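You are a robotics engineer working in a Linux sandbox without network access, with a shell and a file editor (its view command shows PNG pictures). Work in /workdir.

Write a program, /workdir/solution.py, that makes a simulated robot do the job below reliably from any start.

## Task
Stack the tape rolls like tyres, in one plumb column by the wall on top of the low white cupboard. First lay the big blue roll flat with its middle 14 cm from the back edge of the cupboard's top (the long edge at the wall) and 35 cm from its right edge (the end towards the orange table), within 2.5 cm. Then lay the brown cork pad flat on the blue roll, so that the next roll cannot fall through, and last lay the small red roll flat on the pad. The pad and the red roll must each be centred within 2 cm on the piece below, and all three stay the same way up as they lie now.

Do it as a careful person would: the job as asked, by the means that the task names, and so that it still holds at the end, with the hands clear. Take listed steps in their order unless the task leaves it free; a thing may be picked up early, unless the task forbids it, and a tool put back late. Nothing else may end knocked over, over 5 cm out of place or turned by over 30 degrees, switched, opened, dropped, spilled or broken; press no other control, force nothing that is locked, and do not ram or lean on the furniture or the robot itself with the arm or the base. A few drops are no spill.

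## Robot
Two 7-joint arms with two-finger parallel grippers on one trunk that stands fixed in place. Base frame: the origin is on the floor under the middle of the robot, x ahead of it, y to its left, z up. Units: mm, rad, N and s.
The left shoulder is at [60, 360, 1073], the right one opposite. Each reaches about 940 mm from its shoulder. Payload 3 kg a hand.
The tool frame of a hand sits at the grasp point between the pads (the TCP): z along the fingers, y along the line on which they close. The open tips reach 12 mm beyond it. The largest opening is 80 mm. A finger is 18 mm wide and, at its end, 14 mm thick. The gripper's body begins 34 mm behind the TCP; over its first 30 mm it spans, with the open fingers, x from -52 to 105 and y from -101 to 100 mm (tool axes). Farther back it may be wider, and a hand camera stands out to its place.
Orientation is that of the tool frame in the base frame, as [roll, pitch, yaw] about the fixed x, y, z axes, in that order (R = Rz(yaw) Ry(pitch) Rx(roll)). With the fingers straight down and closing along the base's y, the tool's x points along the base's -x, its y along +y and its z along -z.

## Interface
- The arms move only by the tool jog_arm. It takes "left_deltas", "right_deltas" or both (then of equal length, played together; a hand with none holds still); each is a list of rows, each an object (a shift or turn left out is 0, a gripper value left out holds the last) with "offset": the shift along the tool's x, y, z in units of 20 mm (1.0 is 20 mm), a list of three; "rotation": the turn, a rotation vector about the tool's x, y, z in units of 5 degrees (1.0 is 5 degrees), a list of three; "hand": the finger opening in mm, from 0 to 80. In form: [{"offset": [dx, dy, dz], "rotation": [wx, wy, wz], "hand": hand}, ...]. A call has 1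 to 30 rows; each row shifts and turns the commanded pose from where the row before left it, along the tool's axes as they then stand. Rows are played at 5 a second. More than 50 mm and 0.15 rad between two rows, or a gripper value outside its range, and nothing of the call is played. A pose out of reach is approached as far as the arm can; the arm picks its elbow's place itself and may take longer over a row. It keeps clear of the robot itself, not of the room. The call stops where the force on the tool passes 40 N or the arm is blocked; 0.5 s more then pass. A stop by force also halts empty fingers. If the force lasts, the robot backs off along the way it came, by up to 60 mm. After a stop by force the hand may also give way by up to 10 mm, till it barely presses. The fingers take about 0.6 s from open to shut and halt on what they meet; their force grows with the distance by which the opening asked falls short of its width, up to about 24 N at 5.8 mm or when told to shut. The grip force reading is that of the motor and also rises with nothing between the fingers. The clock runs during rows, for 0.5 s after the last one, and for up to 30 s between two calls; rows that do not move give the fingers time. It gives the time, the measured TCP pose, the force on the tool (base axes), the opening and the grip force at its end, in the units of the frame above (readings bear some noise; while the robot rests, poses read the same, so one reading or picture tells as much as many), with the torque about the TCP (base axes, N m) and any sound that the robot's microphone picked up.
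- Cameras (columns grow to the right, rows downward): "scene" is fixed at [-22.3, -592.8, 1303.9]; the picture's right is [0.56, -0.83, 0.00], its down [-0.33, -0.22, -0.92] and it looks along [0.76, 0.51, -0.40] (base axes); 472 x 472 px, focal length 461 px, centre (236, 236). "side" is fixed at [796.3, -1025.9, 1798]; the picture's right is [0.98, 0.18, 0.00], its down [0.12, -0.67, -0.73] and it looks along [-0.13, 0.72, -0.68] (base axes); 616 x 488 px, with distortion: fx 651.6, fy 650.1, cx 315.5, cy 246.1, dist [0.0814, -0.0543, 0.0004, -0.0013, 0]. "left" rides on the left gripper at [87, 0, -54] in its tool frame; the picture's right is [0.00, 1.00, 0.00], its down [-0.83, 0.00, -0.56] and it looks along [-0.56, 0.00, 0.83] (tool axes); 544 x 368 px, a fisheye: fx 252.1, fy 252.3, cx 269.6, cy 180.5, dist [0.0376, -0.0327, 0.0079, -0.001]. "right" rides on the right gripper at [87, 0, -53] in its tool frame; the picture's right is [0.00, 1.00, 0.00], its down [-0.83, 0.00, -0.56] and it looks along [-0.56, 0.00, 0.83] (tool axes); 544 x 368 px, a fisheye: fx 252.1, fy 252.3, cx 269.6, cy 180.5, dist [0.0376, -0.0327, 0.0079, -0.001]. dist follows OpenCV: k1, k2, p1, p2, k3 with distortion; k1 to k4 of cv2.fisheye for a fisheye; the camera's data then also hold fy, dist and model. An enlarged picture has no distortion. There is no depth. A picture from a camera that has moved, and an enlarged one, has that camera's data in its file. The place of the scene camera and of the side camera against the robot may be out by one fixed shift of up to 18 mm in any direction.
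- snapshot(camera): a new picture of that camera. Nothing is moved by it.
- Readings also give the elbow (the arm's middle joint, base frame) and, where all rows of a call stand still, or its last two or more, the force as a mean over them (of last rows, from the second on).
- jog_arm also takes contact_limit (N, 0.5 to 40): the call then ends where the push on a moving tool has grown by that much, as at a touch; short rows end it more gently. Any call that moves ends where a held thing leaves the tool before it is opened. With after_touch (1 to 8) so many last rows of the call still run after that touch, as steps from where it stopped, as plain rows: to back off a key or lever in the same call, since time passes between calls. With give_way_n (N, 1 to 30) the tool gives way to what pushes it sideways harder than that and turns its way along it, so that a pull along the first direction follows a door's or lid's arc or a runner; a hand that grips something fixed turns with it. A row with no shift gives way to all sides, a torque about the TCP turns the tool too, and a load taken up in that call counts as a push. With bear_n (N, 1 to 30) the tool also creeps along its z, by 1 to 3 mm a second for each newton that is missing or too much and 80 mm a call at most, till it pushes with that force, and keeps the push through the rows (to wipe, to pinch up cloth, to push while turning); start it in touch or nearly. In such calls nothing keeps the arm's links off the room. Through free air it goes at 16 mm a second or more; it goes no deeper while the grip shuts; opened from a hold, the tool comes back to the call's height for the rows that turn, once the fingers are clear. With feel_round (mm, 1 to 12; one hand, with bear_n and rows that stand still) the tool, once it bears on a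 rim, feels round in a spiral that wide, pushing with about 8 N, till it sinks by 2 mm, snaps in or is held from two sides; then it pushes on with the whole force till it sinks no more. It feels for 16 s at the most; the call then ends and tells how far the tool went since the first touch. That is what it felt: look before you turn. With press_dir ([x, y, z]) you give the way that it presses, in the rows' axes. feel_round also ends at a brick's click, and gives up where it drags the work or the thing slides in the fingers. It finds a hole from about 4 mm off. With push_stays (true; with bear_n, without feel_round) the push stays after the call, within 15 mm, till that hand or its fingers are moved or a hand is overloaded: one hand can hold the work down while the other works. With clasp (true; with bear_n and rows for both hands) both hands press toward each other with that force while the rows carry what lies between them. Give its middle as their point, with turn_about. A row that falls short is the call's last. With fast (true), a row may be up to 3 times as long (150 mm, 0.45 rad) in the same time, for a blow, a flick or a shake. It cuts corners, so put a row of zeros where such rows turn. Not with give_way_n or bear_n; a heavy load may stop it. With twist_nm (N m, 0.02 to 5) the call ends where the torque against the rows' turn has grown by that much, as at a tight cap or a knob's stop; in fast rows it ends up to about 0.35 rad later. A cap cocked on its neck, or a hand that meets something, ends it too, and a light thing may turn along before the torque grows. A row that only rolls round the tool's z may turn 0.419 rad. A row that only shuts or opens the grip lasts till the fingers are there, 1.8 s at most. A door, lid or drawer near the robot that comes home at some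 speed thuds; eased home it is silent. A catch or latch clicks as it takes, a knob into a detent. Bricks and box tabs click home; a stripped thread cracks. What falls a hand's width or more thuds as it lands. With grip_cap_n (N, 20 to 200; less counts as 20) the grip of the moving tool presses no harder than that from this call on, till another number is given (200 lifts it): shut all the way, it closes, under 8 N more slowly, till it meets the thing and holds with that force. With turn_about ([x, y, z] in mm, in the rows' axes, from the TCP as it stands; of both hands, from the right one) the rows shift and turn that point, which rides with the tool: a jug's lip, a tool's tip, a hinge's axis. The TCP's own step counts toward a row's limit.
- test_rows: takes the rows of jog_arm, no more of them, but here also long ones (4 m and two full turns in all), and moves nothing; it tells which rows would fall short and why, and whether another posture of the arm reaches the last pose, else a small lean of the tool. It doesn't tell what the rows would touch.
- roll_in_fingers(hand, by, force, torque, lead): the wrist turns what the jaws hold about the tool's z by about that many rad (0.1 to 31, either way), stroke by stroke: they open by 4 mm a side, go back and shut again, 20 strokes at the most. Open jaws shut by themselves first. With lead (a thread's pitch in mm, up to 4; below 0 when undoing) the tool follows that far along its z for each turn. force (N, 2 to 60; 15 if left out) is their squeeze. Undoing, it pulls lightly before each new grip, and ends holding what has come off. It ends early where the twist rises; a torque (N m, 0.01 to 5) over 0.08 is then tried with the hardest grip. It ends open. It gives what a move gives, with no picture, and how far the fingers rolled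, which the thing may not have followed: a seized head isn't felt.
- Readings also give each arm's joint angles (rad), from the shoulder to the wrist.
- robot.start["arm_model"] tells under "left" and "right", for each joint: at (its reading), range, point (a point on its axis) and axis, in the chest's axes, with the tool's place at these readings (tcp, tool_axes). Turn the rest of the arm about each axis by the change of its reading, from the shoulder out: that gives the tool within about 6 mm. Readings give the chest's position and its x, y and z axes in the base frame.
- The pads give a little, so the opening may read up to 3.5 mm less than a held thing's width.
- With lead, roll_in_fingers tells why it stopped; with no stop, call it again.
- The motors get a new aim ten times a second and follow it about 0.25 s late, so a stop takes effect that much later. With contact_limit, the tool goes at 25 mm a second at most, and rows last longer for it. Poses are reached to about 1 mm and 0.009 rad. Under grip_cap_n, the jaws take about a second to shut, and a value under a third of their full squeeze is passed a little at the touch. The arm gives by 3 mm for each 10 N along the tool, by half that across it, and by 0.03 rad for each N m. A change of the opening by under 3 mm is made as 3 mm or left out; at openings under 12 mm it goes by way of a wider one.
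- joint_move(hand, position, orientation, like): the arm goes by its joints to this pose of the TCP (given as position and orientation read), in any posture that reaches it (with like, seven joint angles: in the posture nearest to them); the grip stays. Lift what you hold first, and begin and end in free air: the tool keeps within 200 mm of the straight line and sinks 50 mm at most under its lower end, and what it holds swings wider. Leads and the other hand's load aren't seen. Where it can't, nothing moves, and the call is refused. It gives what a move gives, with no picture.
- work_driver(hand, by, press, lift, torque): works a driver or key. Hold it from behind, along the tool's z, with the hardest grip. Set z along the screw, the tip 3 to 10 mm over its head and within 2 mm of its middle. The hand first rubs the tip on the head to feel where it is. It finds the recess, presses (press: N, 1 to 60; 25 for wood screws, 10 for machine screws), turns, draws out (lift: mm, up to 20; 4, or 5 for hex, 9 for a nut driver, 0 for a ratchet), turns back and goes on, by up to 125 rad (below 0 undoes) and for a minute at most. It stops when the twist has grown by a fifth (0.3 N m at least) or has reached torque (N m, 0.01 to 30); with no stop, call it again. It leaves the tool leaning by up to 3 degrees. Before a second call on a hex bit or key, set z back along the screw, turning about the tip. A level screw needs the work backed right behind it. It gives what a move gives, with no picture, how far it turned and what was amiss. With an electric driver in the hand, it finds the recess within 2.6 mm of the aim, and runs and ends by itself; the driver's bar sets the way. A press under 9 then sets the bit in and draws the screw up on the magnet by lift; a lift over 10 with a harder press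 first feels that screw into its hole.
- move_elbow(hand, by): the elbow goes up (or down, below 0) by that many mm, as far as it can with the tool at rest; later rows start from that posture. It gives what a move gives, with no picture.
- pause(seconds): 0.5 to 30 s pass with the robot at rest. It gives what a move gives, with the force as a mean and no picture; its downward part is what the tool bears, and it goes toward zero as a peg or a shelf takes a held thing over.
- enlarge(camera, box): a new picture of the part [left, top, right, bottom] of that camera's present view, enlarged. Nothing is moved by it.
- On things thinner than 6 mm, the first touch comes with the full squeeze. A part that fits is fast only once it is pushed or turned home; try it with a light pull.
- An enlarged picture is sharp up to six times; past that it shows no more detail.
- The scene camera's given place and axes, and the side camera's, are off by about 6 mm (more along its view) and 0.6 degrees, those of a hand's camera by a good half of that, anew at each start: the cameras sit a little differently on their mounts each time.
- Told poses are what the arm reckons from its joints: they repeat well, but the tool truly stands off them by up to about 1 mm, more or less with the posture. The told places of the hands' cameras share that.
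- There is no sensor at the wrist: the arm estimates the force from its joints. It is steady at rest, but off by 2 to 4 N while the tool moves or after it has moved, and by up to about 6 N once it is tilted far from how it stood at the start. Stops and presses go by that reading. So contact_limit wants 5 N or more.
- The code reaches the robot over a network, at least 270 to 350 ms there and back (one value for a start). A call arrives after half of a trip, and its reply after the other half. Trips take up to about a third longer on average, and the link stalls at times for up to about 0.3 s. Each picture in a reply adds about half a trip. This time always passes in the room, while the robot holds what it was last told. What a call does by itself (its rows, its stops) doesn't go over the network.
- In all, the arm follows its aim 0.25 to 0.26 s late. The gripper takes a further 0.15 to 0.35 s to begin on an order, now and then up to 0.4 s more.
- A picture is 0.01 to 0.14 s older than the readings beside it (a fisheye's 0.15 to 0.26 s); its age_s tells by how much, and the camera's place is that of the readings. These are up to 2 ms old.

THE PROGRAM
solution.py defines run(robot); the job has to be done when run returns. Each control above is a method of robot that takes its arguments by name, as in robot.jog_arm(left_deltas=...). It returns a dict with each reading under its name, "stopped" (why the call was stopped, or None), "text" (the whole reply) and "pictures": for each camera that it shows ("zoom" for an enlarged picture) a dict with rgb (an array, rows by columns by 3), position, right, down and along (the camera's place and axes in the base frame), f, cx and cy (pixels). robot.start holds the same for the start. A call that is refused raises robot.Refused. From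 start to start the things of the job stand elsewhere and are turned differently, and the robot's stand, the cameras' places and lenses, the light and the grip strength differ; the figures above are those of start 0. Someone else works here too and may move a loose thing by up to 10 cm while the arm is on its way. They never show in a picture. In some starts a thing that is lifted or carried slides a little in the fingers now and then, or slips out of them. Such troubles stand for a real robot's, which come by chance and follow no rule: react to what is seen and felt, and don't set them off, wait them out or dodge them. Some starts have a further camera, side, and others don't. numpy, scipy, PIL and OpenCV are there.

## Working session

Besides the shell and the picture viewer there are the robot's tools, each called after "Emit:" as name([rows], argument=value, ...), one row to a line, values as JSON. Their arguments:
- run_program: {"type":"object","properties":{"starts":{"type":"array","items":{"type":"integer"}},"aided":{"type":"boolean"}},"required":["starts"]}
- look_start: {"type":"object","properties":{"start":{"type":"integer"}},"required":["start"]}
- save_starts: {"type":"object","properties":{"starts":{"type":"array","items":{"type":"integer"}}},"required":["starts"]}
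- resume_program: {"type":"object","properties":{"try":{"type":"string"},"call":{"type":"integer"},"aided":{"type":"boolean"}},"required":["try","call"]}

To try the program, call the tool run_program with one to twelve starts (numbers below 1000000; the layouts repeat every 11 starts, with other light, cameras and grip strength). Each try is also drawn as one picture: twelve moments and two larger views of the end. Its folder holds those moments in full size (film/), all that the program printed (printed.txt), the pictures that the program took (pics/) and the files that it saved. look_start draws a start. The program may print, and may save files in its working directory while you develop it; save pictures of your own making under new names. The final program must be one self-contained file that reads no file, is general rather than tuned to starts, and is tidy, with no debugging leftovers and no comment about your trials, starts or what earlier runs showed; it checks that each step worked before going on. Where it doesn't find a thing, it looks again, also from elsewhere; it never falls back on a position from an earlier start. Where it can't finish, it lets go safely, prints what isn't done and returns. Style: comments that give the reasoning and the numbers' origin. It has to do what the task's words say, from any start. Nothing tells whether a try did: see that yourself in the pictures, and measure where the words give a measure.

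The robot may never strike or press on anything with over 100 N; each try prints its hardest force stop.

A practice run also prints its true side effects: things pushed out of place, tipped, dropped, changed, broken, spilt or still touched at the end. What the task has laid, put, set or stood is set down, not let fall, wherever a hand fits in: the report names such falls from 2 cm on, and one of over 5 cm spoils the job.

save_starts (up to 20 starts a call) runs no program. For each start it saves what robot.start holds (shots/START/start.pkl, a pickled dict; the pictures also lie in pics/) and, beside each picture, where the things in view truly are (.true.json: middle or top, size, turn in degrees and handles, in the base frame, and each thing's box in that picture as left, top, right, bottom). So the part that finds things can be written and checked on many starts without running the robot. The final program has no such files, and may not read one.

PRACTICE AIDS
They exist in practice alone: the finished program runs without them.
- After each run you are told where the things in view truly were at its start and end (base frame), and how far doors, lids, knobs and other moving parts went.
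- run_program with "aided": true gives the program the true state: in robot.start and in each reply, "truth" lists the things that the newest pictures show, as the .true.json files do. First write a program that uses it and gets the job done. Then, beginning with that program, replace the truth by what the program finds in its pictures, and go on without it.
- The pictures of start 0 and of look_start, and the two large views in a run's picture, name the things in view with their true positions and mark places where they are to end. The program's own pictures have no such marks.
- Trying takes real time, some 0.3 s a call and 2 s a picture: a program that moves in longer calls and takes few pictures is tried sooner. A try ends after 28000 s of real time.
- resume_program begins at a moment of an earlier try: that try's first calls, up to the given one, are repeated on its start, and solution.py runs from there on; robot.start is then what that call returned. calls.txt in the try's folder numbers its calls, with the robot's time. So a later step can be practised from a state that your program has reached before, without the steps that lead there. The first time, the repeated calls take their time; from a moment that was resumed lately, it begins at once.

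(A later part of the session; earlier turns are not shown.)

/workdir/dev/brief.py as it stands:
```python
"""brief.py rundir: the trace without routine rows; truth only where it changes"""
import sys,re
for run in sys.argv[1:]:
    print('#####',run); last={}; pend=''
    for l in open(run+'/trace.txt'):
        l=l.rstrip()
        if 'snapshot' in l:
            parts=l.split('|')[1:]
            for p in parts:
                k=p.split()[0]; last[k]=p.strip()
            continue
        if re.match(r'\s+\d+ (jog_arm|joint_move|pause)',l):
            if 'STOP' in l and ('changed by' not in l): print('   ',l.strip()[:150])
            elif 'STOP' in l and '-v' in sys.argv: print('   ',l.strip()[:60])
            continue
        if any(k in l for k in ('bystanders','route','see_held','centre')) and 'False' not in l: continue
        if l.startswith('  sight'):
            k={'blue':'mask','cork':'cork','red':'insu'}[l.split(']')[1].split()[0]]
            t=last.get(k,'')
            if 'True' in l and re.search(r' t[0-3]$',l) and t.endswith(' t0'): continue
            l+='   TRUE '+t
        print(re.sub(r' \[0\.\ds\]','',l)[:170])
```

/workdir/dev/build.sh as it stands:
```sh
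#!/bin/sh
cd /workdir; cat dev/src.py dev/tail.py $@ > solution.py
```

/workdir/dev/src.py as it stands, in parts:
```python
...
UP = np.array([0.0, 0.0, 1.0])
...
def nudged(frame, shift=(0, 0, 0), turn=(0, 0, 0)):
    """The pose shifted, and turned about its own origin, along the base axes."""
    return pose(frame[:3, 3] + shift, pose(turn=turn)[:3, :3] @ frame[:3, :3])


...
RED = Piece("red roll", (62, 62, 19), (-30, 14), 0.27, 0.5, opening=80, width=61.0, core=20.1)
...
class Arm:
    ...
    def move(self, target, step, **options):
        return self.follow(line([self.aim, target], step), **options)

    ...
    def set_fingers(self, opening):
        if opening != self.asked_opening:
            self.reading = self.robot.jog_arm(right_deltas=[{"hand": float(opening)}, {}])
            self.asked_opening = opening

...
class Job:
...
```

Emit:
run_program(starts=[55,56,57,58,59,60,61,62,63,64,65])

```text
start 55: the program ran to its end; ended at 136 s after 78 calls; force stops 0; side effects: none; picture: runs/013_start55/film.png
truly, at the start (base frame, mm): masking tape middle [651.0, -256.0, 812.0], turned 92.0 degrees; cupboard top top [748.0, -60.0, 800.0], turned -90.0 degrees; cork pad middle [679.0, -129.0, 809.0], turned 161.0 degrees; insulating tape middle [634.0, 15.0, 809.0], turned -59.0 degrees; square plywood template middle [675.0, 164.0, 802.0], turned -97.0 degrees; rubber stamp middle [848.0, -380.0, 839.0], turned -90.0 degrees; top left parts cabinet drawer middle [851.0, -645.0, 1008.0], slid to 0.0 (shut 0.0, open 125.0); second left parts cabinet drawer middle [851.0, -645.0, 935.0], slid to 0.0 (shut 0.0, open 125.0)
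truly, at the end (base frame, mm): masking tape middle [809.0, -114.0, 812.0], turned 90.0 degrees; cupboard top top [748.0, -60.0, 800.0], turned -90.0 degrees; cork pad middle [809.0, -115.0, 834.0], turned 161.0 degrees; insulating tape middle [811.0, -115.0, 852.0], turned -59.0 degrees; rubber stamp middle [848.0, -380.0, 839.0], turned -90.0 degrees; top left parts cabinet drawer middle [851.0, -645.0, 1008.0], slid to 0.0 (shut 0.0, open 125.0); second left parts cabinet drawer middle [851.0, -645.0, 935.0], slid to 0.0 (shut 0.0, open 125.0)
truly, parts that move: top left parts cabinet drawer slides from 0 (shut) to 125 (open) mm: 0 at the start, 0 to 0 on the way, 0 at the end; second left parts cabinet drawer slides from 0 (shut) to 125 (open) mm: 0 at the start, 0 to 0 on the way, 0 at the end; third left parts cabinet drawer slides from 0 (shut) to 125 (open) mm: 0 at the start, 0 to 0 on the way, 0 at the end; bottom left parts cabinet drawer slides from 0 (shut) to 125 (open) mm: 0 at the start, 0 to 0 on the way, 0 at the end; right cupboard door turns from 0 (shut) to 108 (open) degrees: 0 at the start, 0 to 0 on the way, 0 at the end; left cupboard door turns from 0 (shut) to 108 (open) degrees: 0 at the start, 0 to 0 on the way, 0 at the end
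Done: the blue roll, the cork pad and the red roll stand in one column.
steps: ['blue', 'cork', 'red']

start 56: the program ran to its end; ended at 152 s after 83 calls; force stops 0; side effects: none; picture: runs/013_start56/film.png
truly, at the start (base frame, mm): masking tape middle [334.0, -367.0, 812.0], turned -16.0 degrees; cupboard top top [448.0, -60.0, 800.0], turned -90.0 degrees; cork pad middle [352.0, -86.0, 809.0], turned 95.0 degrees; insulating tape middle [449.0, -238.0, 809.0], turned 153.0 degrees; top left parts cabinet drawer middle [551.0, -645.0, 1008.0], slid to 0.0 (shut 0.0, open 125.0); second left parts cabinet drawer middle [551.0, -645.0, 935.0], slid to 0.0 (shut 0.0, open 125.0); top second parts cabinet drawer middle [551.0, -742.0, 1008.0], slid to 0.0 (shut 0.0, open 125.0); third left parts cabinet drawer middle [551.0, -645.0, 862.0], slid to 0.0 (shut 0.0, open 125.0); second second parts cabinet drawer middle [551.0, -742.0, 935.0], slid to 0.0 (shut 0.0, open 125.0); square plywood template middle [375.0, 84.0, 802.0], turned -97.0 degrees; rubber stamp middle [548.0, -380.0, 839.0], turned -90.0 degrees; third second parts cabinet drawer middle [551.0, -742.0, 862.0], slid to 0.0 (shut 0.0, open 125.0); bottom left parts cabinet drawer middle [551.0, -645.0, 789.0], slid to 0.0 (shut 0.0, open 125.0); blue paper square middle [360.0, -690.0, 760.0], its own corners [[283.0, -598.0, 760.0], [268.0, -767.0, 761.0], [437.0, -782.0, 761.0], [452.0, -613.0, 760.0]], 100% lying open; top third parts cabinet drawer middle [551.0, -839.0, 1008.0], slid to 0.0 (shut 0.0, open 125.0); second third parts cabinet drawer middle [551.0, -839.0, 935.0], slid to 0.0 (shut 0.0, open 125.0)
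truly, at the end (base frame, mm): masking tape middle [509.0, -110.0, 812.0], turned -40.0 degrees; cupboard top top [448.0, -60.0, 800.0], turned -90.0 degrees; cork pad middle [509.0, -109.0, 834.0], turned 95.0 degrees; insulating tape middle [510.0, -109.0, 852.0], turned 157.0 degrees; rubber stamp middle [548.0, -380.0, 839.0], turned -90.0 degrees; top left parts cabinet drawer middle [551.0, -645.0, 1008.0], slid to 0.0 (shut 0.0, open 125.0); second left parts cabinet drawer middle [551.0, -645.0, 935.0], slid to 0.0 (shut 0.0, open 125.0)
truly, parts that move: top left parts cabinet drawer slides from 0 (shut) to 125 (open) mm: 0 at the start, 0 to 0 on the way, 0 at the end; second left parts cabinet drawer slides from 0 (shut) to 125 (open) mm: 0 at the start, 0 to 0 on the way, 0 at the end; top second parts cabinet drawer slides from 0 (shut) to 125 (open) mm: 0 at the start, 0 to 0 on the way, 0 at the end; third left parts cabinet drawer slides from 0 (shut) to 125 (open) mm: 0 at the start, 0 to 0 on the way, 0 at the end; second second parts cabinet drawer slides from 0 (shut) to 125 (open) mm: 0 at the start, 0 to 0 on the way, 0 at the end; third second parts cabinet drawer slides from 0 (shut) to 125 (open) mm: 0 at the start, 0 to 0 on the way, 0 at the end; bottom left parts cabinet drawer slides from 0 (shut) to 125 (open) mm: 0 at the start, 0 to 0 on the way, 0 at the end; top third parts cabinet drawer slides from 0 (shut) to 125 (open) mm: 0 at the start, 0 to 0 on the way, 0 at the end
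Done: the blue roll, the cork pad and the red roll stand in one column.
steps: ['blue', 'cork', 'red']

start 57: the program ran to its end; ended at 142 s after 80 calls; force stops 0; side effects: none; picture: runs/013_start57/film.png
truly, at the start (base frame, mm): masking tape middle [516.0, -364.0, 812.0], turned 176.0 degrees; cupboard top top [648.0, -60.0, 800.0], turned -90.0 degrees; cork pad middle [582.0, -68.0, 809.0], turned 178.0 degrees; insulating tape middle [664.0, -261.0, 809.0], turned -3.0 degrees; square plywood template middle [575.0, 96.0, 802.0], turned -97.0 degrees; rubber stamp middle [748.0, -380.0, 839.0], turned -90.0 degrees; chequered paper square middle [355.0, -695.0, 760.0], its own corners [[264.0, -616.0, 761.0], [276.0, -786.0, 760.0], [446.0, -774.0, 760.0], [434.0, -604.0, 760.0]], 100% lying open
truly, at the end (base frame, mm): masking tape middle [712.0, -109.0, 812.0], turned 175.0 degrees; cupboard top top [648.0, -60.0, 800.0], turned -90.0 degrees; cork pad middle [712.0, -110.0, 834.0], turned 178.0 degrees; insulating tape middle [713.0, -110.0, 852.0], turned -3.0 degrees; rubber stamp middle [748.0, -380.0, 839.0], turned -90.0 degrees; top left parts cabinet drawer middle [751.0, -644.0, 1008.0], slid to 0.0 (shut 0.0, open 125.0); second left parts cabinet drawer middle [751.0, -644.0, 935.0], slid to 0.0 (shut 0.0, open 125.0)
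truly, parts that move: top left parts cabinet drawer slides from 0 (shut) to 125 (open) mm: 0 at the start, 0 to 0 on the way, 0 at the end; second left parts cabinet drawer slides from 0 (shut) to 125 (open) mm: 0 at the start, 0 to 0 on the way, 0 at the end; third left parts cabinet drawer slides from 0 (shut) to 125 (open) mm: 0 at the start, 0 to 0 on the way, 0 at the end; bottom left parts cabinet drawer slides from 0 (shut) to 125 (open) mm: 0 at the start, 0 to 0 on the way, 0 at the end; third second parts cabinet drawer slides from 0 (shut) to 125 (open) mm: 0 at the start, 0 to 0 on the way, 0 at the end; bottom second parts cabinet drawer slides from 0 (shut) to 125 (open) mm: 0 at the start, 0 to 0 on the way, 0 at the end; second second parts cabinet drawer slides from 0 (shut) to 125 (open) mm: 0 at the start, 0 to 0 on the way, 0 at the end; top second parts cabinet drawer slides from 0 (shut) to 125 (open) mm: 0 at the start, 0 to 0 on the way, 0 at the end
Done: the blue roll, the cork pad and the red roll stand in one column.
steps: ['blue', 'cork', 'red']

start 58: the program ran to its end; ended at 145 s after 80 calls; force stops 0; side effects: none; picture: runs/013_start58/film.png
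truly, at the start (base frame, mm): masking tape middle [368.0, -418.0, 812.0], turned -90.0 degrees; cupboard top top [448.0, -60.0, 800.0], turned -90.0 degrees; cork pad middle [415.0, -289.0, 809.0], turned 24.0 degrees; insulating tape middle [330.0, -171.0, 809.0], turned 127.0 degrees; top left parts cabinet drawer middle [551.0, -644.0, 1008.0], slid to 0.0 (shut 0.0, open 125.0); second left parts cabinet drawer middle [551.0, -644.0, 935.0], slid to 0.0 (shut 0.0, open 125.0); square plywood template middle [375.0, 57.0, 802.0], turned -97.0 degrees; top second parts cabinet drawer middle [551.0, -741.0, 1008.0], slid to 0.0 (shut 0.0, open 125.0); third left parts cabinet drawer middle [551.0, -644.0, 862.0], slid to 0.0 (shut 0.0, open 125.0); rubber stamp middle [548.0, -380.0, 839.0], turned -90.0 degrees; second second parts cabinet drawer middle [551.0, -741.0, 935.0], slid to 0.0 (shut 0.0, open 125.0); third second parts cabinet drawer middle [551.0, -741.0, 862.0], slid to 0.0 (shut 0.0, open 125.0); bottom left parts cabinet drawer middle [551.0, -644.0, 789.0], slid to 0.0 (shut 0.0, open 125.0); blue paper square middle [360.0, -690.0, 760.0], its own corners [[283.0, -598.0, 760.0], [268.0, -767.0, 761.0], [437.0, -782.0, 761.0], [452.0, -613.0, 760.0]], 100% lying open; top third parts cabinet drawer middle [551.0, -838.0, 1008.0], slid to 0.0 (shut 0.0, open 125.0); second third parts cabinet drawer middle [551.0, -838.0, 935.0], slid to 0.0 (shut 0.0, open 125.0)
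truly, at the end (base frame, mm): masking tape middle [507.0, -112.0, 812.0], turned -113.0 degrees; cupboard top top [448.0, -60.0, 800.0], turned -90.0 degrees; cork pad middle [508.0, -112.0, 834.0], turned 24.0 degrees; insulating tape middle [509.0, -113.0, 852.0], turned 127.0 degrees; rubber stamp middle [548.0, -380.0, 839.0], turned -90.0 degrees; top left parts cabinet drawer middle [551.0, -644.0, 1008.0], slid to 0.0 (shut 0.0, open 125.0); second left parts cabinet drawer middle [551.0, -644.0, 935.0], slid to 0.0 (shut 0.0, open 125.0)
truly, parts that move: top left parts cabinet drawer slides from 0 (shut) to 125 (open) mm: 0 at the start, 0 to 0 on the way, 0 at the end; second left parts cabinet drawer slides from 0 (shut) to 125 (open) mm: 0 at the start, 0 to 0 on the way, 0 at the end; top second parts cabinet drawer slides from 0 (shut) to 125 (open) mm: 0 at the start, 0 to 0 on the way, 0 at the end; third left parts cabinet drawer slides from 0 (shut) to 125 (open) mm: 0 at the start, 0 to 0 on the way, 0 at the end; second second parts cabinet drawer slides from 0 (shut) to 125 (open) mm: 0 at the start, 0 to 0 on the way, 0 at the end; third second parts cabinet drawer slides from 0 (shut) to 125 (open) mm: 0 at the start, 0 to 0 on the way, 0 at the end; bottom left parts cabinet drawer slides from 0 (shut) to 125 (open) mm: 0 at the start, 0 to 0 on the way, 0 at the end; top third parts cabinet drawer slides from 0 (shut) to 125 (open) mm: 0 at the start, 0 to 0 on the way, 0 at the end
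Done: the blue roll, the cork pad and the red roll stand in one column.
steps: ['blue', 'cork', 'red']

start 59: the program ran to its end; ended at 151 s after 80 calls; force stops 0; side effects: none; picture: runs/013_start59/film.png
truly, at the start (base frame, mm): masking tape middle [375.0, -392.0, 812.0], turned -4.0 degrees; cupboard top top [448.0, -110.0, 800.0], turned -90.0 degrees; cork pad middle [389.0, -257.0, 809.0], turned -76.0 degrees; insulating tape middle [362.0, -94.0, 809.0], turned -54.0 degrees; top left parts cabinet drawer middle [551.0, -694.0, 1008.0], slid to 0.0 (shut 0.0, open 125.0); second left parts cabinet drawer middle [551.0, -694.0, 935.0], slid to 0.0 (shut 0.0, open 125.0); top second parts cabinet drawer middle [551.0, -792.0, 1008.0], slid to 0.0 (shut 0.0, open 125.0); third left parts cabinet drawer middle [551.0, -694.0, 862.0], slid to 0.0 (shut 0.0, open 125.0); second second parts cabinet drawer middle [551.0, -792.0, 935.0], slid to 0.0 (shut 0.0, open 125.0); square plywood template middle [375.0, 72.0, 802.0], turned -97.0 degrees; rubber stamp middle [548.0, -430.0, 839.0], turned -90.0 degrees; top third parts cabinet drawer middle [551.0, -889.0, 1008.0], slid to 0.0 (shut 0.0, open 125.0); third second parts cabinet drawer middle [551.0, -792.0, 862.0], slid to 0.0 (shut 0.0, open 125.0); bottom left parts cabinet drawer middle [551.0, -694.0, 789.0], slid to 0.0 (shut 0.0, open 125.0); blue paper square middle [360.0, -740.0, 760.0], its own corners [[283.0, -648.0, 760.0], [268.0, -817.0, 761.0], [437.0, -832.0, 761.0], [452.0, -663.0, 760.0]], 100% lying open; second third parts cabinet drawer middle [551.0, -889.0, 935.0], slid to 0.0 (shut 0.0, open 125.0)
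truly, at the end (base frame, mm): masking tape middle [513.0, -162.0, 812.0], turned -4.0 degrees; cupboard top top [448.0, -110.0, 800.0], turned -90.0 degrees; cork pad middle [514.0, -161.0, 834.0], turned -99.0 degrees; insulating tape middle [514.0, -161.0, 852.0], turned -54.0 degrees; rubber stamp middle [548.0, -430.0, 839.0], turned -90.0 degrees; top left parts cabinet drawer middle [551.0, -694.0, 1008.0], slid to 0.0 (shut 0.0, open 125.0); second left parts cabinet drawer middle [551.0, -694.0, 935.0], slid to 0.0 (shut 0.0, open 125.0)
truly, parts that move: top left parts cabinet drawer slides from 0 (shut) to 125 (open) mm: 0 at the start, 0 to 0 on the way, 0 at the end; second left parts cabinet drawer slides from 0 (shut) to 125 (open) mm: 0 at the start, 0 to 0 on the way, 0 at the end; top second parts cabinet drawer slides from 0 (shut) to 125 (open) mm: 0 at the start, 0 to 0 on the way, 0 at the end; third left parts cabinet drawer slides from 0 (shut) to 125 (open) mm: 0 at the start, 0 to 0 on the way, 0 at the end; second second parts cabinet drawer slides from 0 (shut) to 125 (open) mm: 0 at the start, 0 to 0 on the way, 0 at the end; top third parts cabinet drawer slides from 0 (shut) to 125 (open) mm: 0 at the start, 0 to 0 on the way, 0 at the end; third second parts cabinet drawer slides from 0 (shut) to 125 (open) mm: 0 at the start, 0 to 0 on the way, 0 at the end; bottom left parts cabinet drawer slides from 0 (shut) to 125 (open) mm: 0 at the start, 0 to 0 on the way, 0 at the end
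Done: the blue roll, the cork pad and the red roll stand in one column.
steps: ['blue', 'cork', 'red']

start 60: the program ran to its end; ended at 140 s after 78 calls; force stops 0; side effects: none; picture: runs/013_start60/film.png
truly, at the start (base frame, mm): masking tape middle [514.0, -139.0, 812.0], turned 1.0 degrees; cupboard top top [448.0, -60.0, 800.0], turned -90.0 degrees; cork pad middle [345.0, -64.0, 809.0], turned -114.0 degrees; insulating tape middle [450.0, 71.0, 809.0], turned 97.0 degrees; rubber stamp middle [548.0, -380.0, 839.0], turned -90.0 degrees; square plywood template middle [343.0, 235.0, 802.0], turned -97.0 degrees; top left parts cabinet drawer middle [551.0, -645.0, 1008.0], slid to 0.0 (shut 0.0, open 125.0); second left parts cabinet drawer middle [551.0, -645.0, 935.0], slid to 0.0 (shut 0.0, open 125.0); third left parts cabinet drawer middle [551.0, -645.0, 862.0], slid to 0.0 (shut 0.0, open 125.0); top second parts cabinet drawer middle [551.0, -742.0, 1008.0], slid to 0.0 (shut 0.0, open 125.0); bottom left parts cabinet drawer middle [551.0, -645.0, 789.0], slid to 0.0 (shut 0.0, open 125.0); second second parts cabinet drawer middle [551.0, -742.0, 935.0], slid to 0.0 (shut 0.0, open 125.0); third second parts cabinet drawer middle [551.0, -742.0, 862.0], slid to 0.0 (shut 0.0, open 125.0)
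truly, at the end (base frame, mm): masking tape middle [506.0, -112.0, 812.0], turned 0.0 degrees; cupboard top top [448.0, -60.0, 800.0], turned -90.0 degrees; cork pad middle [506.0, -112.0, 834.0], turned -137.0 degrees; insulating tape middle [507.0, -112.0, 852.0], turned 105.0 degrees; rubber stamp middle [548.0, -380.0, 839.0], turned -90.0 degrees; top left parts cabinet drawer middle [551.0, -645.0, 1008.0], slid to 0.0 (shut 0.0, open 125.0); second left parts cabinet drawer middle [551.0, -645.0, 935.0], slid to 0.0 (shut 0.0, open 125.0)
truly, parts that move: top left parts cabinet drawer slides from 0 (shut) to 125 (open) mm: 0 at the start, 0 to 0 on the way, 0 at the end; second left parts cabinet drawer slides from 0 (shut) to 125 (open) mm: 0 at the start, 0 to 0 on the way, 0 at the end; third left parts cabinet drawer slides from 0 (shut) to 125 (open) mm: 0 at the start, 0 to 0 on the way, 0 at the end; top second parts cabinet drawer slides from 0 (shut) to 125 (open) mm: 0 at the start, 0 to 0 on the way, 0 at the end; bottom left parts cabinet drawer slides from 0 (shut) to 125 (open) mm: 0 at the start, 0 to 0 on the way, 0 at the end; second second parts cabinet drawer slides from 0 (shut) to 125 (open) mm: 0 at the start, 0 to 0 on the way, 0 at the end; third second parts cabinet drawer slides from 0 (shut) to 125 (open) mm: 0 at the start, 0 to 0 on the way, 0 at the end; right cupboard door turns from 0 (shut) to 108 (open) degrees: 0 at the start, 0 to 0 on the way, 0 at the end
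Done: the blue roll, the cork pad and the red roll stand in one column.
steps: ['blue', 'cork', 'red']

start 61: the program ran to its end; ended at 148 s after 80 calls; force stops 0; side effects: none; picture: runs/013_start61/film.png
truly, at the start (base frame, mm): masking tape middle [400.0, -342.0, 812.0], turned 90.0 degrees; cupboard top top [498.0, -60.0, 800.0], turned -90.0 degrees; cork pad middle [436.0, -167.0, 809.0], turned 118.0 degrees; insulating tape middle [360.0, -55.0, 809.0], turned -72.0 degrees; top left parts cabinet drawer middle [601.0, -644.0, 1008.0], slid to 0.0 (shut 0.0, open 125.0); second left parts cabinet drawer middle [601.0, -644.0, 935.0], slid to 0.0 (shut 0.0, open 125.0); square plywood template middle [425.0, 174.0, 802.0], turned -97.0 degrees; top second parts cabinet drawer middle [601.0, -741.0, 1008.0], slid to 0.0 (shut 0.0, open 125.0); rubber stamp middle [598.0, -380.0, 839.0], turned -90.0 degrees; third left parts cabinet drawer middle [601.0, -644.0, 862.0], slid to 0.0 (shut 0.0, open 125.0); second second parts cabinet drawer middle [601.0, -741.0, 935.0], slid to 0.0 (shut 0.0, open 125.0); bottom left parts cabinet drawer middle [601.0, -644.0, 789.0], slid to 0.0 (shut 0.0, open 125.0); third second parts cabinet drawer middle [601.0, -741.0, 862.0], slid to 0.0 (shut 0.0, open 125.0); top third parts cabinet drawer middle [601.0, -838.0, 1008.0], slid to 0.0 (shut 0.0, open 125.0); blue paper square middle [410.0, -690.0, 760.0], its own corners [[333.0, -598.0, 760.0], [318.0, -767.0, 761.0], [487.0, -782.0, 761.0], [502.0, -613.0, 760.0]], 100% lying open; second third parts cabinet drawer middle [601.0, -838.0, 935.0], slid to 0.0 (shut 0.0, open 125.0)
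truly, at the end (base frame, mm): masking tape middle [558.0, -108.0, 812.0], turned 90.0 degrees; cupboard top top [498.0, -60.0, 800.0], turned -90.0 degrees; cork pad middle [558.0, -108.0, 834.0], turned 141.0 degrees; insulating tape middle [559.0, -108.0, 852.0], turned -73.0 degrees; rubber stamp middle [598.0, -380.0, 839.0], turned -90.0 degrees; top left parts cabinet drawer middle [601.0, -644.0, 1008.0], slid to 0.0 (shut 0.0, open 125.0); second left parts cabinet drawer middle [601.0, -644.0, 935.0], slid to 0.0 (shut 0.0, open 125.0)
truly, parts that move: top left parts cabinet drawer slides from 0 (shut) to 125 (open) mm: 0 at the start, 0 to 0 on the way, 0 at the end; second left parts cabinet drawer slides from 0 (shut) to 125 (open) mm: 0 at the start, 0 to 0 on the way, 0 at the end; top second parts cabinet drawer slides from 0 (shut) to 125 (open) mm: 0 at the start, 0 to 0 on the way, 0 at the end; third left parts cabinet drawer slides from 0 (shut) to 125 (open) mm: 0 at the start, 0 to 0 on the way, 0 at the end; second second parts cabinet drawer slides from 0 (shut) to 125 (open) mm: 0 at the start, 0 to 0 on the way, 0 at the end; bottom left parts cabinet drawer slides from 0 (shut) to 125 (open) mm: 0 at the start, 0 to 0 on the way, 0 at the end; third second parts cabinet drawer slides from 0 (shut) to 125 (open) mm: 0 at the start, 0 to 0 on the way, 0 at the end; top third parts cabinet drawer slides from 0 (shut) to 125 (open) mm: 0 at the start, 0 to 0 on the way, 0 at the end
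Done: the blue roll, the cork pad and the red roll stand in one column.
steps: ['blue', 'cork', 'red']

start 62: the program ran to its end; ended at 149 s after 78 calls; force stops 0; side effects: none; picture: runs/013_start62/film.png
truly, at the start (base frame, mm): masking tape middle [477.0, -228.0, 812.0], turned -8.0 degrees; cupboard top top [448.0, -110.0, 800.0], turned -90.0 degrees; cork pad middle [370.0, -54.0, 809.0], turned 92.0 degrees; insulating tape middle [357.0, 44.0, 809.0], turned -21.0 degrees; rubber stamp middle [548.0, -430.0, 839.0], turned -90.0 degrees; square plywood template middle [342.0, 185.0, 802.0], turned -97.0 degrees; top left parts cabinet drawer middle [551.0, -695.0, 1008.0], slid to 0.0 (shut 0.0, open 125.0); second left parts cabinet drawer middle [551.0, -695.0, 935.0], slid to 0.0 (shut 0.0, open 125.0); third left parts cabinet drawer middle [551.0, -695.0, 862.0], slid to 0.0 (shut 0.0, open 125.0)
truly, at the end (base frame, mm): masking tape middle [511.0, -159.0, 812.0], turned -6.0 degrees; cupboard top top [448.0, -110.0, 800.0], turned -90.0 degrees; cork pad middle [511.0, -159.0, 834.0], turned 92.0 degrees; insulating tape middle [510.0, -160.0, 852.0], turned -44.0 degrees; rubber stamp middle [548.0, -430.0, 839.0], turned -90.0 degrees; top left parts cabinet drawer middle [551.0, -695.0, 1008.0], slid to 0.0 (shut 0.0, open 125.0); second left parts cabinet drawer middle [551.0, -695.0, 935.0], slid to 0.0 (shut 0.0, open 125.0)
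truly, parts that move: top left parts cabinet drawer slides from 0 (shut) to 125 (open) mm: 0 at the start, 0 to 0 on the way, 0 at the end; second left parts cabinet drawer slides from 0 (shut) to 125 (open) mm: 0 at the start, 0 to 0 on the way, 0 at the end; third left parts cabinet drawer slides from 0 (shut) to 125 (open) mm: 0 at the start, 0 to 0 on the way, 0 at the end; left cupboard door turns from 0 (shut) to 108 (open) degrees: 0 at the start, 0 to 0 on the way, 0 at the end
Done: the blue roll, the cork pad and the red roll stand in one column.
steps: ['blue', 'cork', 'red']

start 63: the program ran to its end; ended at 147 s after 80 calls; force stops 0; side effects: none; picture: runs/013_start63/film.png
truly, at the start (base frame, mm): masking tape middle [346.0, -351.0, 812.0], turned -88.0 degrees; cupboard top top [448.0, -60.0, 800.0], turned -90.0 degrees; cork pad middle [519.0, -239.0, 809.0], turned -76.0 degrees; insulating tape middle [328.0, -148.0, 809.0], turned -131.0 degrees; rubber stamp middle [548.0, -380.0, 839.0], turned -90.0 degrees; top left parts cabinet drawer middle [551.0, -644.0, 1008.0], slid to 0.0 (shut 0.0, open 125.0); square plywood template middle [375.0, 130.0, 802.0], turned -97.0 degrees; second left parts cabinet drawer middle [551.0, -644.0, 935.0], slid to 0.0 (shut 0.0, open 125.0); third left parts cabinet drawer middle [551.0, -644.0, 862.0], slid to 0.0 (shut 0.0, open 125.0); top second parts cabinet drawer middle [551.0, -741.0, 1008.0], slid to 0.0 (shut 0.0, open 125.0); second second parts cabinet drawer middle [551.0, -741.0, 935.0], slid to 0.0 (shut 0.0, open 125.0); blue paper square middle [360.0, -690.0, 760.0], its own corners [[283.0, -598.0, 760.0], [268.0, -767.0, 761.0], [437.0, -782.0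, 761.0], [452.0, -613.0, 760.0]], 100% lying open; bottom left parts cabinet drawer middle [551.0, -644.0, 789.0], slid to 0.0 (shut 0.0, open 125.0)
truly, at the end (base frame, mm): masking tape middle [507.0, -110.0, 812.0], turned -64.0 degrees; cupboard top top [448.0, -60.0, 800.0], turned -90.0 degrees; cork pad middle [508.0, -111.0, 834.0], turned -30.0 degrees; insulating tape middle [508.0, -111.0, 852.0], turned -131.0 degrees; rubber stamp middle [548.0, -380.0, 839.0], turned -90.0 degrees; top left parts cabinet drawer middle [551.0, -644.0, 1008.0], slid to 0.0 (shut 0.0, open 125.0); second left parts cabinet drawer middle [551.0, -644.0, 935.0], slid to 0.0 (shut 0.0, open 125.0)
truly, parts that move: top left parts cabinet drawer slides from 0 (shut) to 125 (open) mm: 0 at the start, 0 to 0 on the way, 0 at the end; second left parts cabinet drawer slides from 0 (shut) to 125 (open) mm: 0 at the start, 0 to 0 on the way, 0 at the end; third left parts cabinet drawer slides from 0 (shut) to 125 (open) mm: 0 at the start, 0 to 0 on the way, 0 at the end; top second parts cabinet drawer slides from 0 (shut) to 125 (open) mm: 0 at the start, 0 to 0 on the way, 0 at the end; second second parts cabinet drawer slides from 0 (shut) to 125 (open) mm: 0 at the start, 0 to 0 on the way, 0 at the end; bottom left parts cabinet drawer slides from 0 (shut) to 125 (open) mm: 0 at the start, 0 to 0 on the way, 0 at the end; right cupboard door turns from 0 (shut) to 108 (open) degrees: 0 at the start, 0 to 0 on the way, 0 at the end
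Done: the blue roll, the cork pad and the red roll stand in one column.
steps: ['blue', 'cork', 'red']

start 64: the program ran to its end; ended at 157 s after 83 calls; force stops 0; side effects: none; picture: runs/013_start64/film.png
truly, at the start (base frame, mm): masking tape middle [483.0, -464.0, 812.0], turned 89.0 degrees; cupboard top top [498.0, -110.0, 800.0], turned -90.0 degrees; cork pad middle [422.0, -317.0, 809.0], turned -108.0 degrees; insulating tape middle [408.0, -114.0, 809.0], turned -170.0 degrees; rubber stamp middle [598.0, -430.0, 839.0], turned -90.0 degrees; square plywood template middle [425.0, 23.0, 802.0], turned -97.0 degrees; top left parts cabinet drawer middle [601.0, -694.0, 1008.0], slid to 0.0 (shut 0.0, open 125.0); second left parts cabinet drawer middle [601.0, -694.0, 935.0], slid to 0.0 (shut 0.0, open 125.0); third left parts cabinet drawer middle [601.0, -694.0, 862.0], slid to 0.0 (shut 0.0, open 125.0); blue paper square middle [410.0, -740.0, 760.0], its own corners [[333.0, -648.0, 760.0], [318.0, -817.0, 761.0], [487.0, -832.0, 761.0], [502.0, -663.0, 760.0]], 100% lying open; bottom left parts cabinet drawer middle [601.0, -694.0, 789.0], slid to 0.0 (shut 0.0, open 125.0); top second parts cabinet drawer middle [601.0, -792.0, 1008.0], slid to 0.0 (shut 0.0, open 125.0); second second parts cabinet drawer middle [601.0, -792.0, 935.0], slid to 0.0 (shut 0.0, open 125.0); third second parts cabinet drawer middle [601.0, -792.0, 862.0], slid to 0.0 (shut 0.0, open 125.0); chequered paper square middle [205.0, -745.0, 760.0], its own corners [[114.0, -666.0, 761.0], [126.0, -836.0, 760.0], [296.0, -824.0, 760.0], [284.0, -654.0, 760.0]], 100% lying open
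truly, at the end (base frame, mm): masking tape middle [556.0, -163.0, 812.0], turned 89.0 degrees; cupboard top top [498.0, -110.0, 800.0], turned -90.0 degrees; cork pad middle [556.0, -163.0, 834.0], turned -108.0 degrees; insulating tape middle [556.0, -162.0, 852.0], turned -170.0 degrees; rubber stamp middle [598.0, -430.0, 839.0], turned -90.0 degrees; top left parts cabinet drawer middle [601.0, -694.0, 1008.0], slid to 0.0 (shut 0.0, open 125.0); second left parts cabinet drawer middle [601.0, -694.0, 935.0], slid to 0.0 (shut 0.0, open 125.0)
truly, parts that move: top left parts cabinet drawer slides from 0 (shut) to 125 (open) mm: 0 at the start, 0 to 0 on the way, 0 at the end; second left parts cabinet drawer slides from 0 (shut) to 125 (open) mm: 0 at the start, 0 to 0 on the way, 0 at the end; third left parts cabinet drawer slides from 0 (shut) to 125 (open) mm: 0 at the start, 0 to 0 on the way, 0 at the end; bottom left parts cabinet drawer slides from 0 (shut) to 125 (open) mm: 0 at the start, 0 to 0 on the way, 0 at the end; top second parts cabinet drawer slides from 0 (shut) to 125 (open) mm: 0 at the start, 0 to 0 on the way, 0 at the end; second second parts cabinet drawer slides from 0 (shut) to 125 (open) mm: 0 at the start, 0 to 0 on the way, 0 at the end; third second parts cabinet drawer slides from 0 (shut) to 125 (open) mm: 0 at the start, 0 to 0 on the way, 0 at the end; bottom second parts cabinet drawer slides from 0 (shut) to 125 (open) mm: 0 at the start, 0 to 0 on the way, 0 at the end
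Done: the blue roll, the cork pad and the red roll stand in one column.
steps: ['blue', 'cork', 'red']

start 65: the program ran to its end; ended at 173 s after 98 calls; force stops 0; side effects: none; picture: runs/013_start65/film.png
truly, at the start (base frame, mm): masking tape middle [444.0, -246.0, 812.0], turned -20.0 degrees; cupboard top top [448.0, -60.0, 800.0], turned -90.0 degrees; cork pad middle [322.0, -240.0, 809.0], turned 95.0 degrees; insulating tape middle [372.0, -107.0, 809.0], turned -17.0 degrees; square plywood template middle [375.0, 111.0, 802.0], turned -97.0 degrees; top left parts cabinet drawer middle [551.0, -644.0, 1008.0], slid to 0.0 (shut 0.0, open 125.0); rubber stamp middle [548.0, -380.0, 839.0], turned -90.0 degrees; second left parts cabinet drawer middle [551.0, -644.0, 935.0], slid to 0.0 (shut 0.0, open 125.0); third left parts cabinet drawer middle [551.0, -644.0, 862.0], slid to 0.0 (shut 0.0, open 125.0); top second parts cabinet drawer middle [551.0, -741.0, 1008.0], slid to 0.0 (shut 0.0, open 125.0); second second parts cabinet drawer middle [551.0, -741.0, 935.0], slid to 0.0 (shut 0.0, open 125.0); bottom left parts cabinet drawer middle [551.0, -644.0, 789.0], slid to 0.0 (shut 0.0, open 125.0); blue paper square middle [360.0, -690.0, 760.0], its own corners [[283.0, -598.0, 760.0], [268.0, -767.0, 761.0], [437.0, -782.0, 761.0], [452.0, -613.0, 760.0]], 100% lying open; third second parts cabinet drawer middle [551.0, -741.0, 862.0], slid to 0.0 (shut 0.0, open 125.0)
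truly, at the end (base frame, mm): masking tape middle [510.0, -110.0, 812.0], turned -19.0 degrees; cupboard top top [448.0, -60.0, 800.0], turned -90.0 degrees; cork pad middle [510.0, -110.0, 834.0], turned 95.0 degrees; insulating tape middle [511.0, -110.0, 852.0], turned -17.0 degrees; rubber stamp middle [548.0, -380.0, 839.0], turned -90.0 degrees; top left parts cabinet drawer middle [551.0, -644.0, 1008.0], slid to 0.0 (shut 0.0, open 125.0); second left parts cabinet drawer middle [551.0, -644.0, 935.0], slid to 0.0 (shut 0.0, open 125.0)
truly, parts that move: top left parts cabinet drawer slides from 0 (shut) to 125 (open) mm: 0 at the start, 0 to 0 on the way, 0 at the end; second left parts cabinet drawer slides from 0 (shut) to 125 (open) mm: 0 at the start, 0 to 0 on the way, 0 at the end; third left parts cabinet drawer slides from 0 (shut) to 125 (open) mm: 0 at the start, 0 to 0 on the way, 0 at the end; top second parts cabinet drawer slides from 0 (shut) to 125 (open) mm: 0 at the start, 0 to 0 on the way, 0 at the end; second second parts cabinet drawer slides from 0 (shut) to 125 (open) mm: 0 at the start, 0 to 0 on the way, 0 at the end; bottom left parts cabinet drawer slides from 0 (shut) to 125 (open) mm: 0 at the start, 0 to 0 on the way, 0 at the end; third second parts cabinet drawer slides from 0 (shut) to 125 (open) mm: 0 at the start, 0 to 0 on the way, 0 at the end; right cupboard door turns from 0 (shut) to 108 (open) degrees: 0 at the start, 0 to 0 on the way, 0 at the end
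Done: the blue roll, the cork pad and the red roll stand in one column.
steps: ['blue', 'cork', 'red', 'red']
```

```bash
cd /workdir; ls runs/013_start65; python3 dev/brief.py runs/013_start65 | cut -c1-150; for d in runs/013_start*; do echo $d $(grep -c "locate" $d/trace.txt) $(grep -c "False" $d/trace.txt) $(grep -c "test_rows" $d/trace.txt) $(grep -c "plan_lift" $d/trace.txt); done
```

```text
calls.txt
film
film.png
log.pkl
pics
printed.txt
solution.py
trace.txt
##### runs/013_start65
  sight red roll True [ 373.1 -105.8  809.9] h0 t0   TRUE 
  sight cork pad True [ 323.1 -239.1  808.3] h94 t0   TRUE 
  sight blue roll True [ 445.7 -245.4  810.2] h-0 t0   TRUE 
  find_top [3.8s] [ 650.2 -460.5  799.3] h0 t0 400.0 804.0 goal [ 510.2 -110.5  811.8]
  next_step ===== blue roll -> [ 510.2 -110.5  811.8]
  plan_lift [ 445.7 -292.6  814.7] h-0 lean0 -> [ 510.2 -110.5  811.8] h-0 t0
  sight blue roll True [ 445.  -246.2  813. ] h0 t0   TRUE 
  plan_lift [ 445.  -293.4  817.5] h0 lean0 -> [ 510.2 -110.5  811.8] h0 t0
  sight red roll True [ 372.9 -106.   810.5] h0 t0   TRUE 
  sight cork pad True [ 322.9 -239.2  808.3] h94 t0   TRUE 
  sight blue roll True [ 509.9 -109.6  814.1] h-0 t0   TRUE 
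  next_step ===== cork pad -> [ 509.9 -109.6  833.3]
  plan_lift [ 322.9 -239.2  817.8] h94 lean11 -> [ 509.9 -109.6  833.3] h94 t0
  sight cork pad True [ 322.1 -241.7  809. ] h95 t0   TRUE 
  plan_lift [ 322.1 -241.7  818.5] h95 lean11 -> [ 509.9 -109.6  833.3] h95 t0
  sight red roll True [ 373.  -105.9  810.5] h0 t0   TRUE 
  sight cork pad True [ 510.5 -109.2  834.7] h95 t0   TRUE 
  sight blue roll True [ 510.7 -109.5  815.3] h-0 t0   TRUE 
  next_step ===== red roll -> [ 510.5 -109.2  851.8]
  plan_lift [ 373.  -105.9  818. ] h15 lean0 -> [ 510.5 -109.2  851.8] h0 t0
  sight red roll True [ 372.5 -107.   810.1] h0 t0   TRUE 
  plan_lift [ 372.5 -107.   817.6] h15 lean0 -> [ 510.5 -109.2  851.8] h0 t0
    68 jog_arm 12 t 122.7 [504.4, -109.2, 877.9] F [-1.2, 0.1, -0.2] w 0.0 q3 0.272 STOP stopped in row 12 (right hand): the held thing left the tool;
  sight [1.5s] red roll True [ 482.1 -108.7  852.1] h-0 t0   TRUE 
  sight cork pad True [ 510.9 -109.3  833.8] h94 t0   TRUE 
  sight blue roll True [ 510.5 -110.   816.1] h-0 t0   TRUE 
  next_step ===== red roll -> [ 510.9 -109.3  851.8]
  plan_lift [ 482.1 -108.7  859.6] h15 lean0 -> [ 510.9 -109.3  851.8] h-0 t0
  sight red roll True [ 481.7 -110.   853. ] h0 t0   TRUE 
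  plan_lift [ 481.7 -110.   860.5] h15 lean0 -> [ 510.9 -109.3  851.8] h0 t0
  sight red roll True [ 511.5 -108.7  852.8] h-0 t0   TRUE 
  sight cork pad True [ 510.1 -109.2  834.3] h95 t0   TRUE 
  sight blue roll True [ 510.9 -109.3  814.3] h-0 t0   TRUE 
runs/013_start55 0 0 0 6
runs/013_start56 0 0 0 7
runs/013_start57 0 0 0 6
runs/013_start58 0 0 0 6
runs/013_start59 0 0 0 6
runs/013_start60 0 0 0 6
runs/013_start61 0 0 0 6
runs/013_start62 0 0 0 6
runs/013_start63 1 0 0 6
runs/013_start64 0 0 0 7
runs/013_start65 0 0 0 8
```

View /workdir/runs/013_start65/film.png

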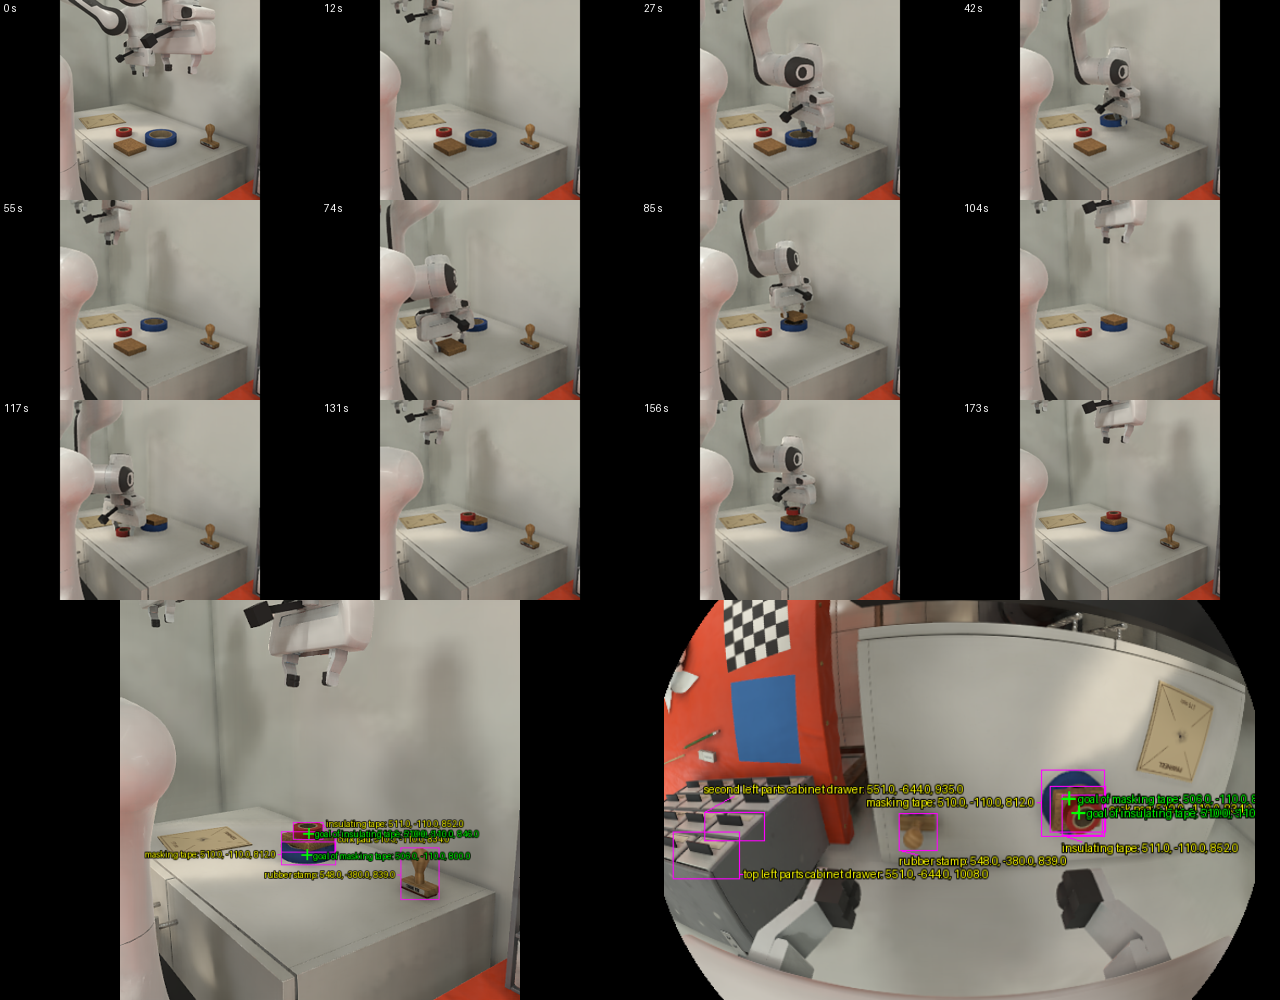

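```bash
cd /workdir; cat > dev/x_fall.py <<'E'


_carry = Job.carry; _once = []
def carry(self, piece, end):
    if piece is RED and not _once:
        _once.append(1)
        self.arm.move(nudged(self.arm.aim, 62 * UP), 12)
        self.arm.set_fingers(80)
        return False
    return _carry(self, piece, end)
Job.carry = carry
E
sh dev/build.sh dev/x_fall.py
```

```text
(no output)
```

Emit:
run_program(starts=[57], aided=true)

```text
start 57: the program ran to its end; ended at 169 s after 97 calls; force stops 0; side effects: none; picture: runs/014_start57/film.png
truly, at the start (base frame, mm): masking tape middle [516.0, -364.0, 812.0], turned 176.0 degrees; cupboard top top [648.0, -60.0, 800.0], turned -90.0 degrees; cork pad middle [582.0, -68.0, 809.0], turned 178.0 degrees; insulating tape middle [664.0, -261.0, 809.0], turned -3.0 degrees; square plywood template middle [575.0, 96.0, 802.0], turned -97.0 degrees; rubber stamp middle [748.0, -380.0, 839.0], turned -90.0 degrees; chequered paper square middle [355.0, -695.0, 760.0], its own corners [[264.0, -616.0, 761.0], [276.0, -786.0, 760.0], [446.0, -774.0, 760.0], [434.0, -604.0, 760.0]], 100% lying open
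truly, at the end (base frame, mm): masking tape middle [713.0, -108.0, 812.0], turned 176.0 degrees; cupboard top top [648.0, -60.0, 800.0], turned -90.0 degrees; cork pad middle [713.0, -108.0, 834.0], turned 178.0 degrees; insulating tape middle [713.0, -108.0, 852.0], turned -3.0 degrees; rubber stamp middle [748.0, -380.0, 839.0], turned -90.0 degrees; top left parts cabinet drawer middle [751.0, -644.0, 1008.0], slid to 0.0 (shut 0.0, open 125.0); second left parts cabinet drawer middle [751.0, -644.0, 935.0], slid to 0.0 (shut 0.0, open 125.0)
truly, parts that move: top left parts cabinet drawer slides from 0 (shut) to 125 (open) mm: 0 at the start, 0 to 0 on the way, 0 at the end; second left parts cabinet drawer slides from 0 (shut) to 125 (open) mm: 0 at the start, 0 to 0 on the way, 0 at the end; third left parts cabinet drawer slides from 0 (shut) to 125 (open) mm: 0 at the start, 0 to 0 on the way, 0 at the end; bottom left parts cabinet drawer slides from 0 (shut) to 125 (open) mm: 0 at the start, 0 to 0 on the way, 0 at the end; third second parts cabinet drawer slides from 0 (shut) to 125 (open) mm: 0 at the start, 0 to 0 on the way, 0 at the end; bottom second parts cabinet drawer slides from 0 (shut) to 125 (open) mm: 0 at the start, 0 to 0 on the way, 0 at the end; second second parts cabinet drawer slides from 0 (shut) to 125 (open) mm: 0 at the start, 0 to 0 on the way, 0 at the end; top second parts cabinet drawer slides from 0 (shut) to 125 (open) mm: 0 at the start, 0 to 0 on the way, 0 at the end
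Done: the blue roll, the cork pad and the red roll stand in one column.
steps: ['blue', 'cork', 'red', 'red']
```

```bash
cd /workdir; sh dev/build.sh
```

```text
(no output)
```

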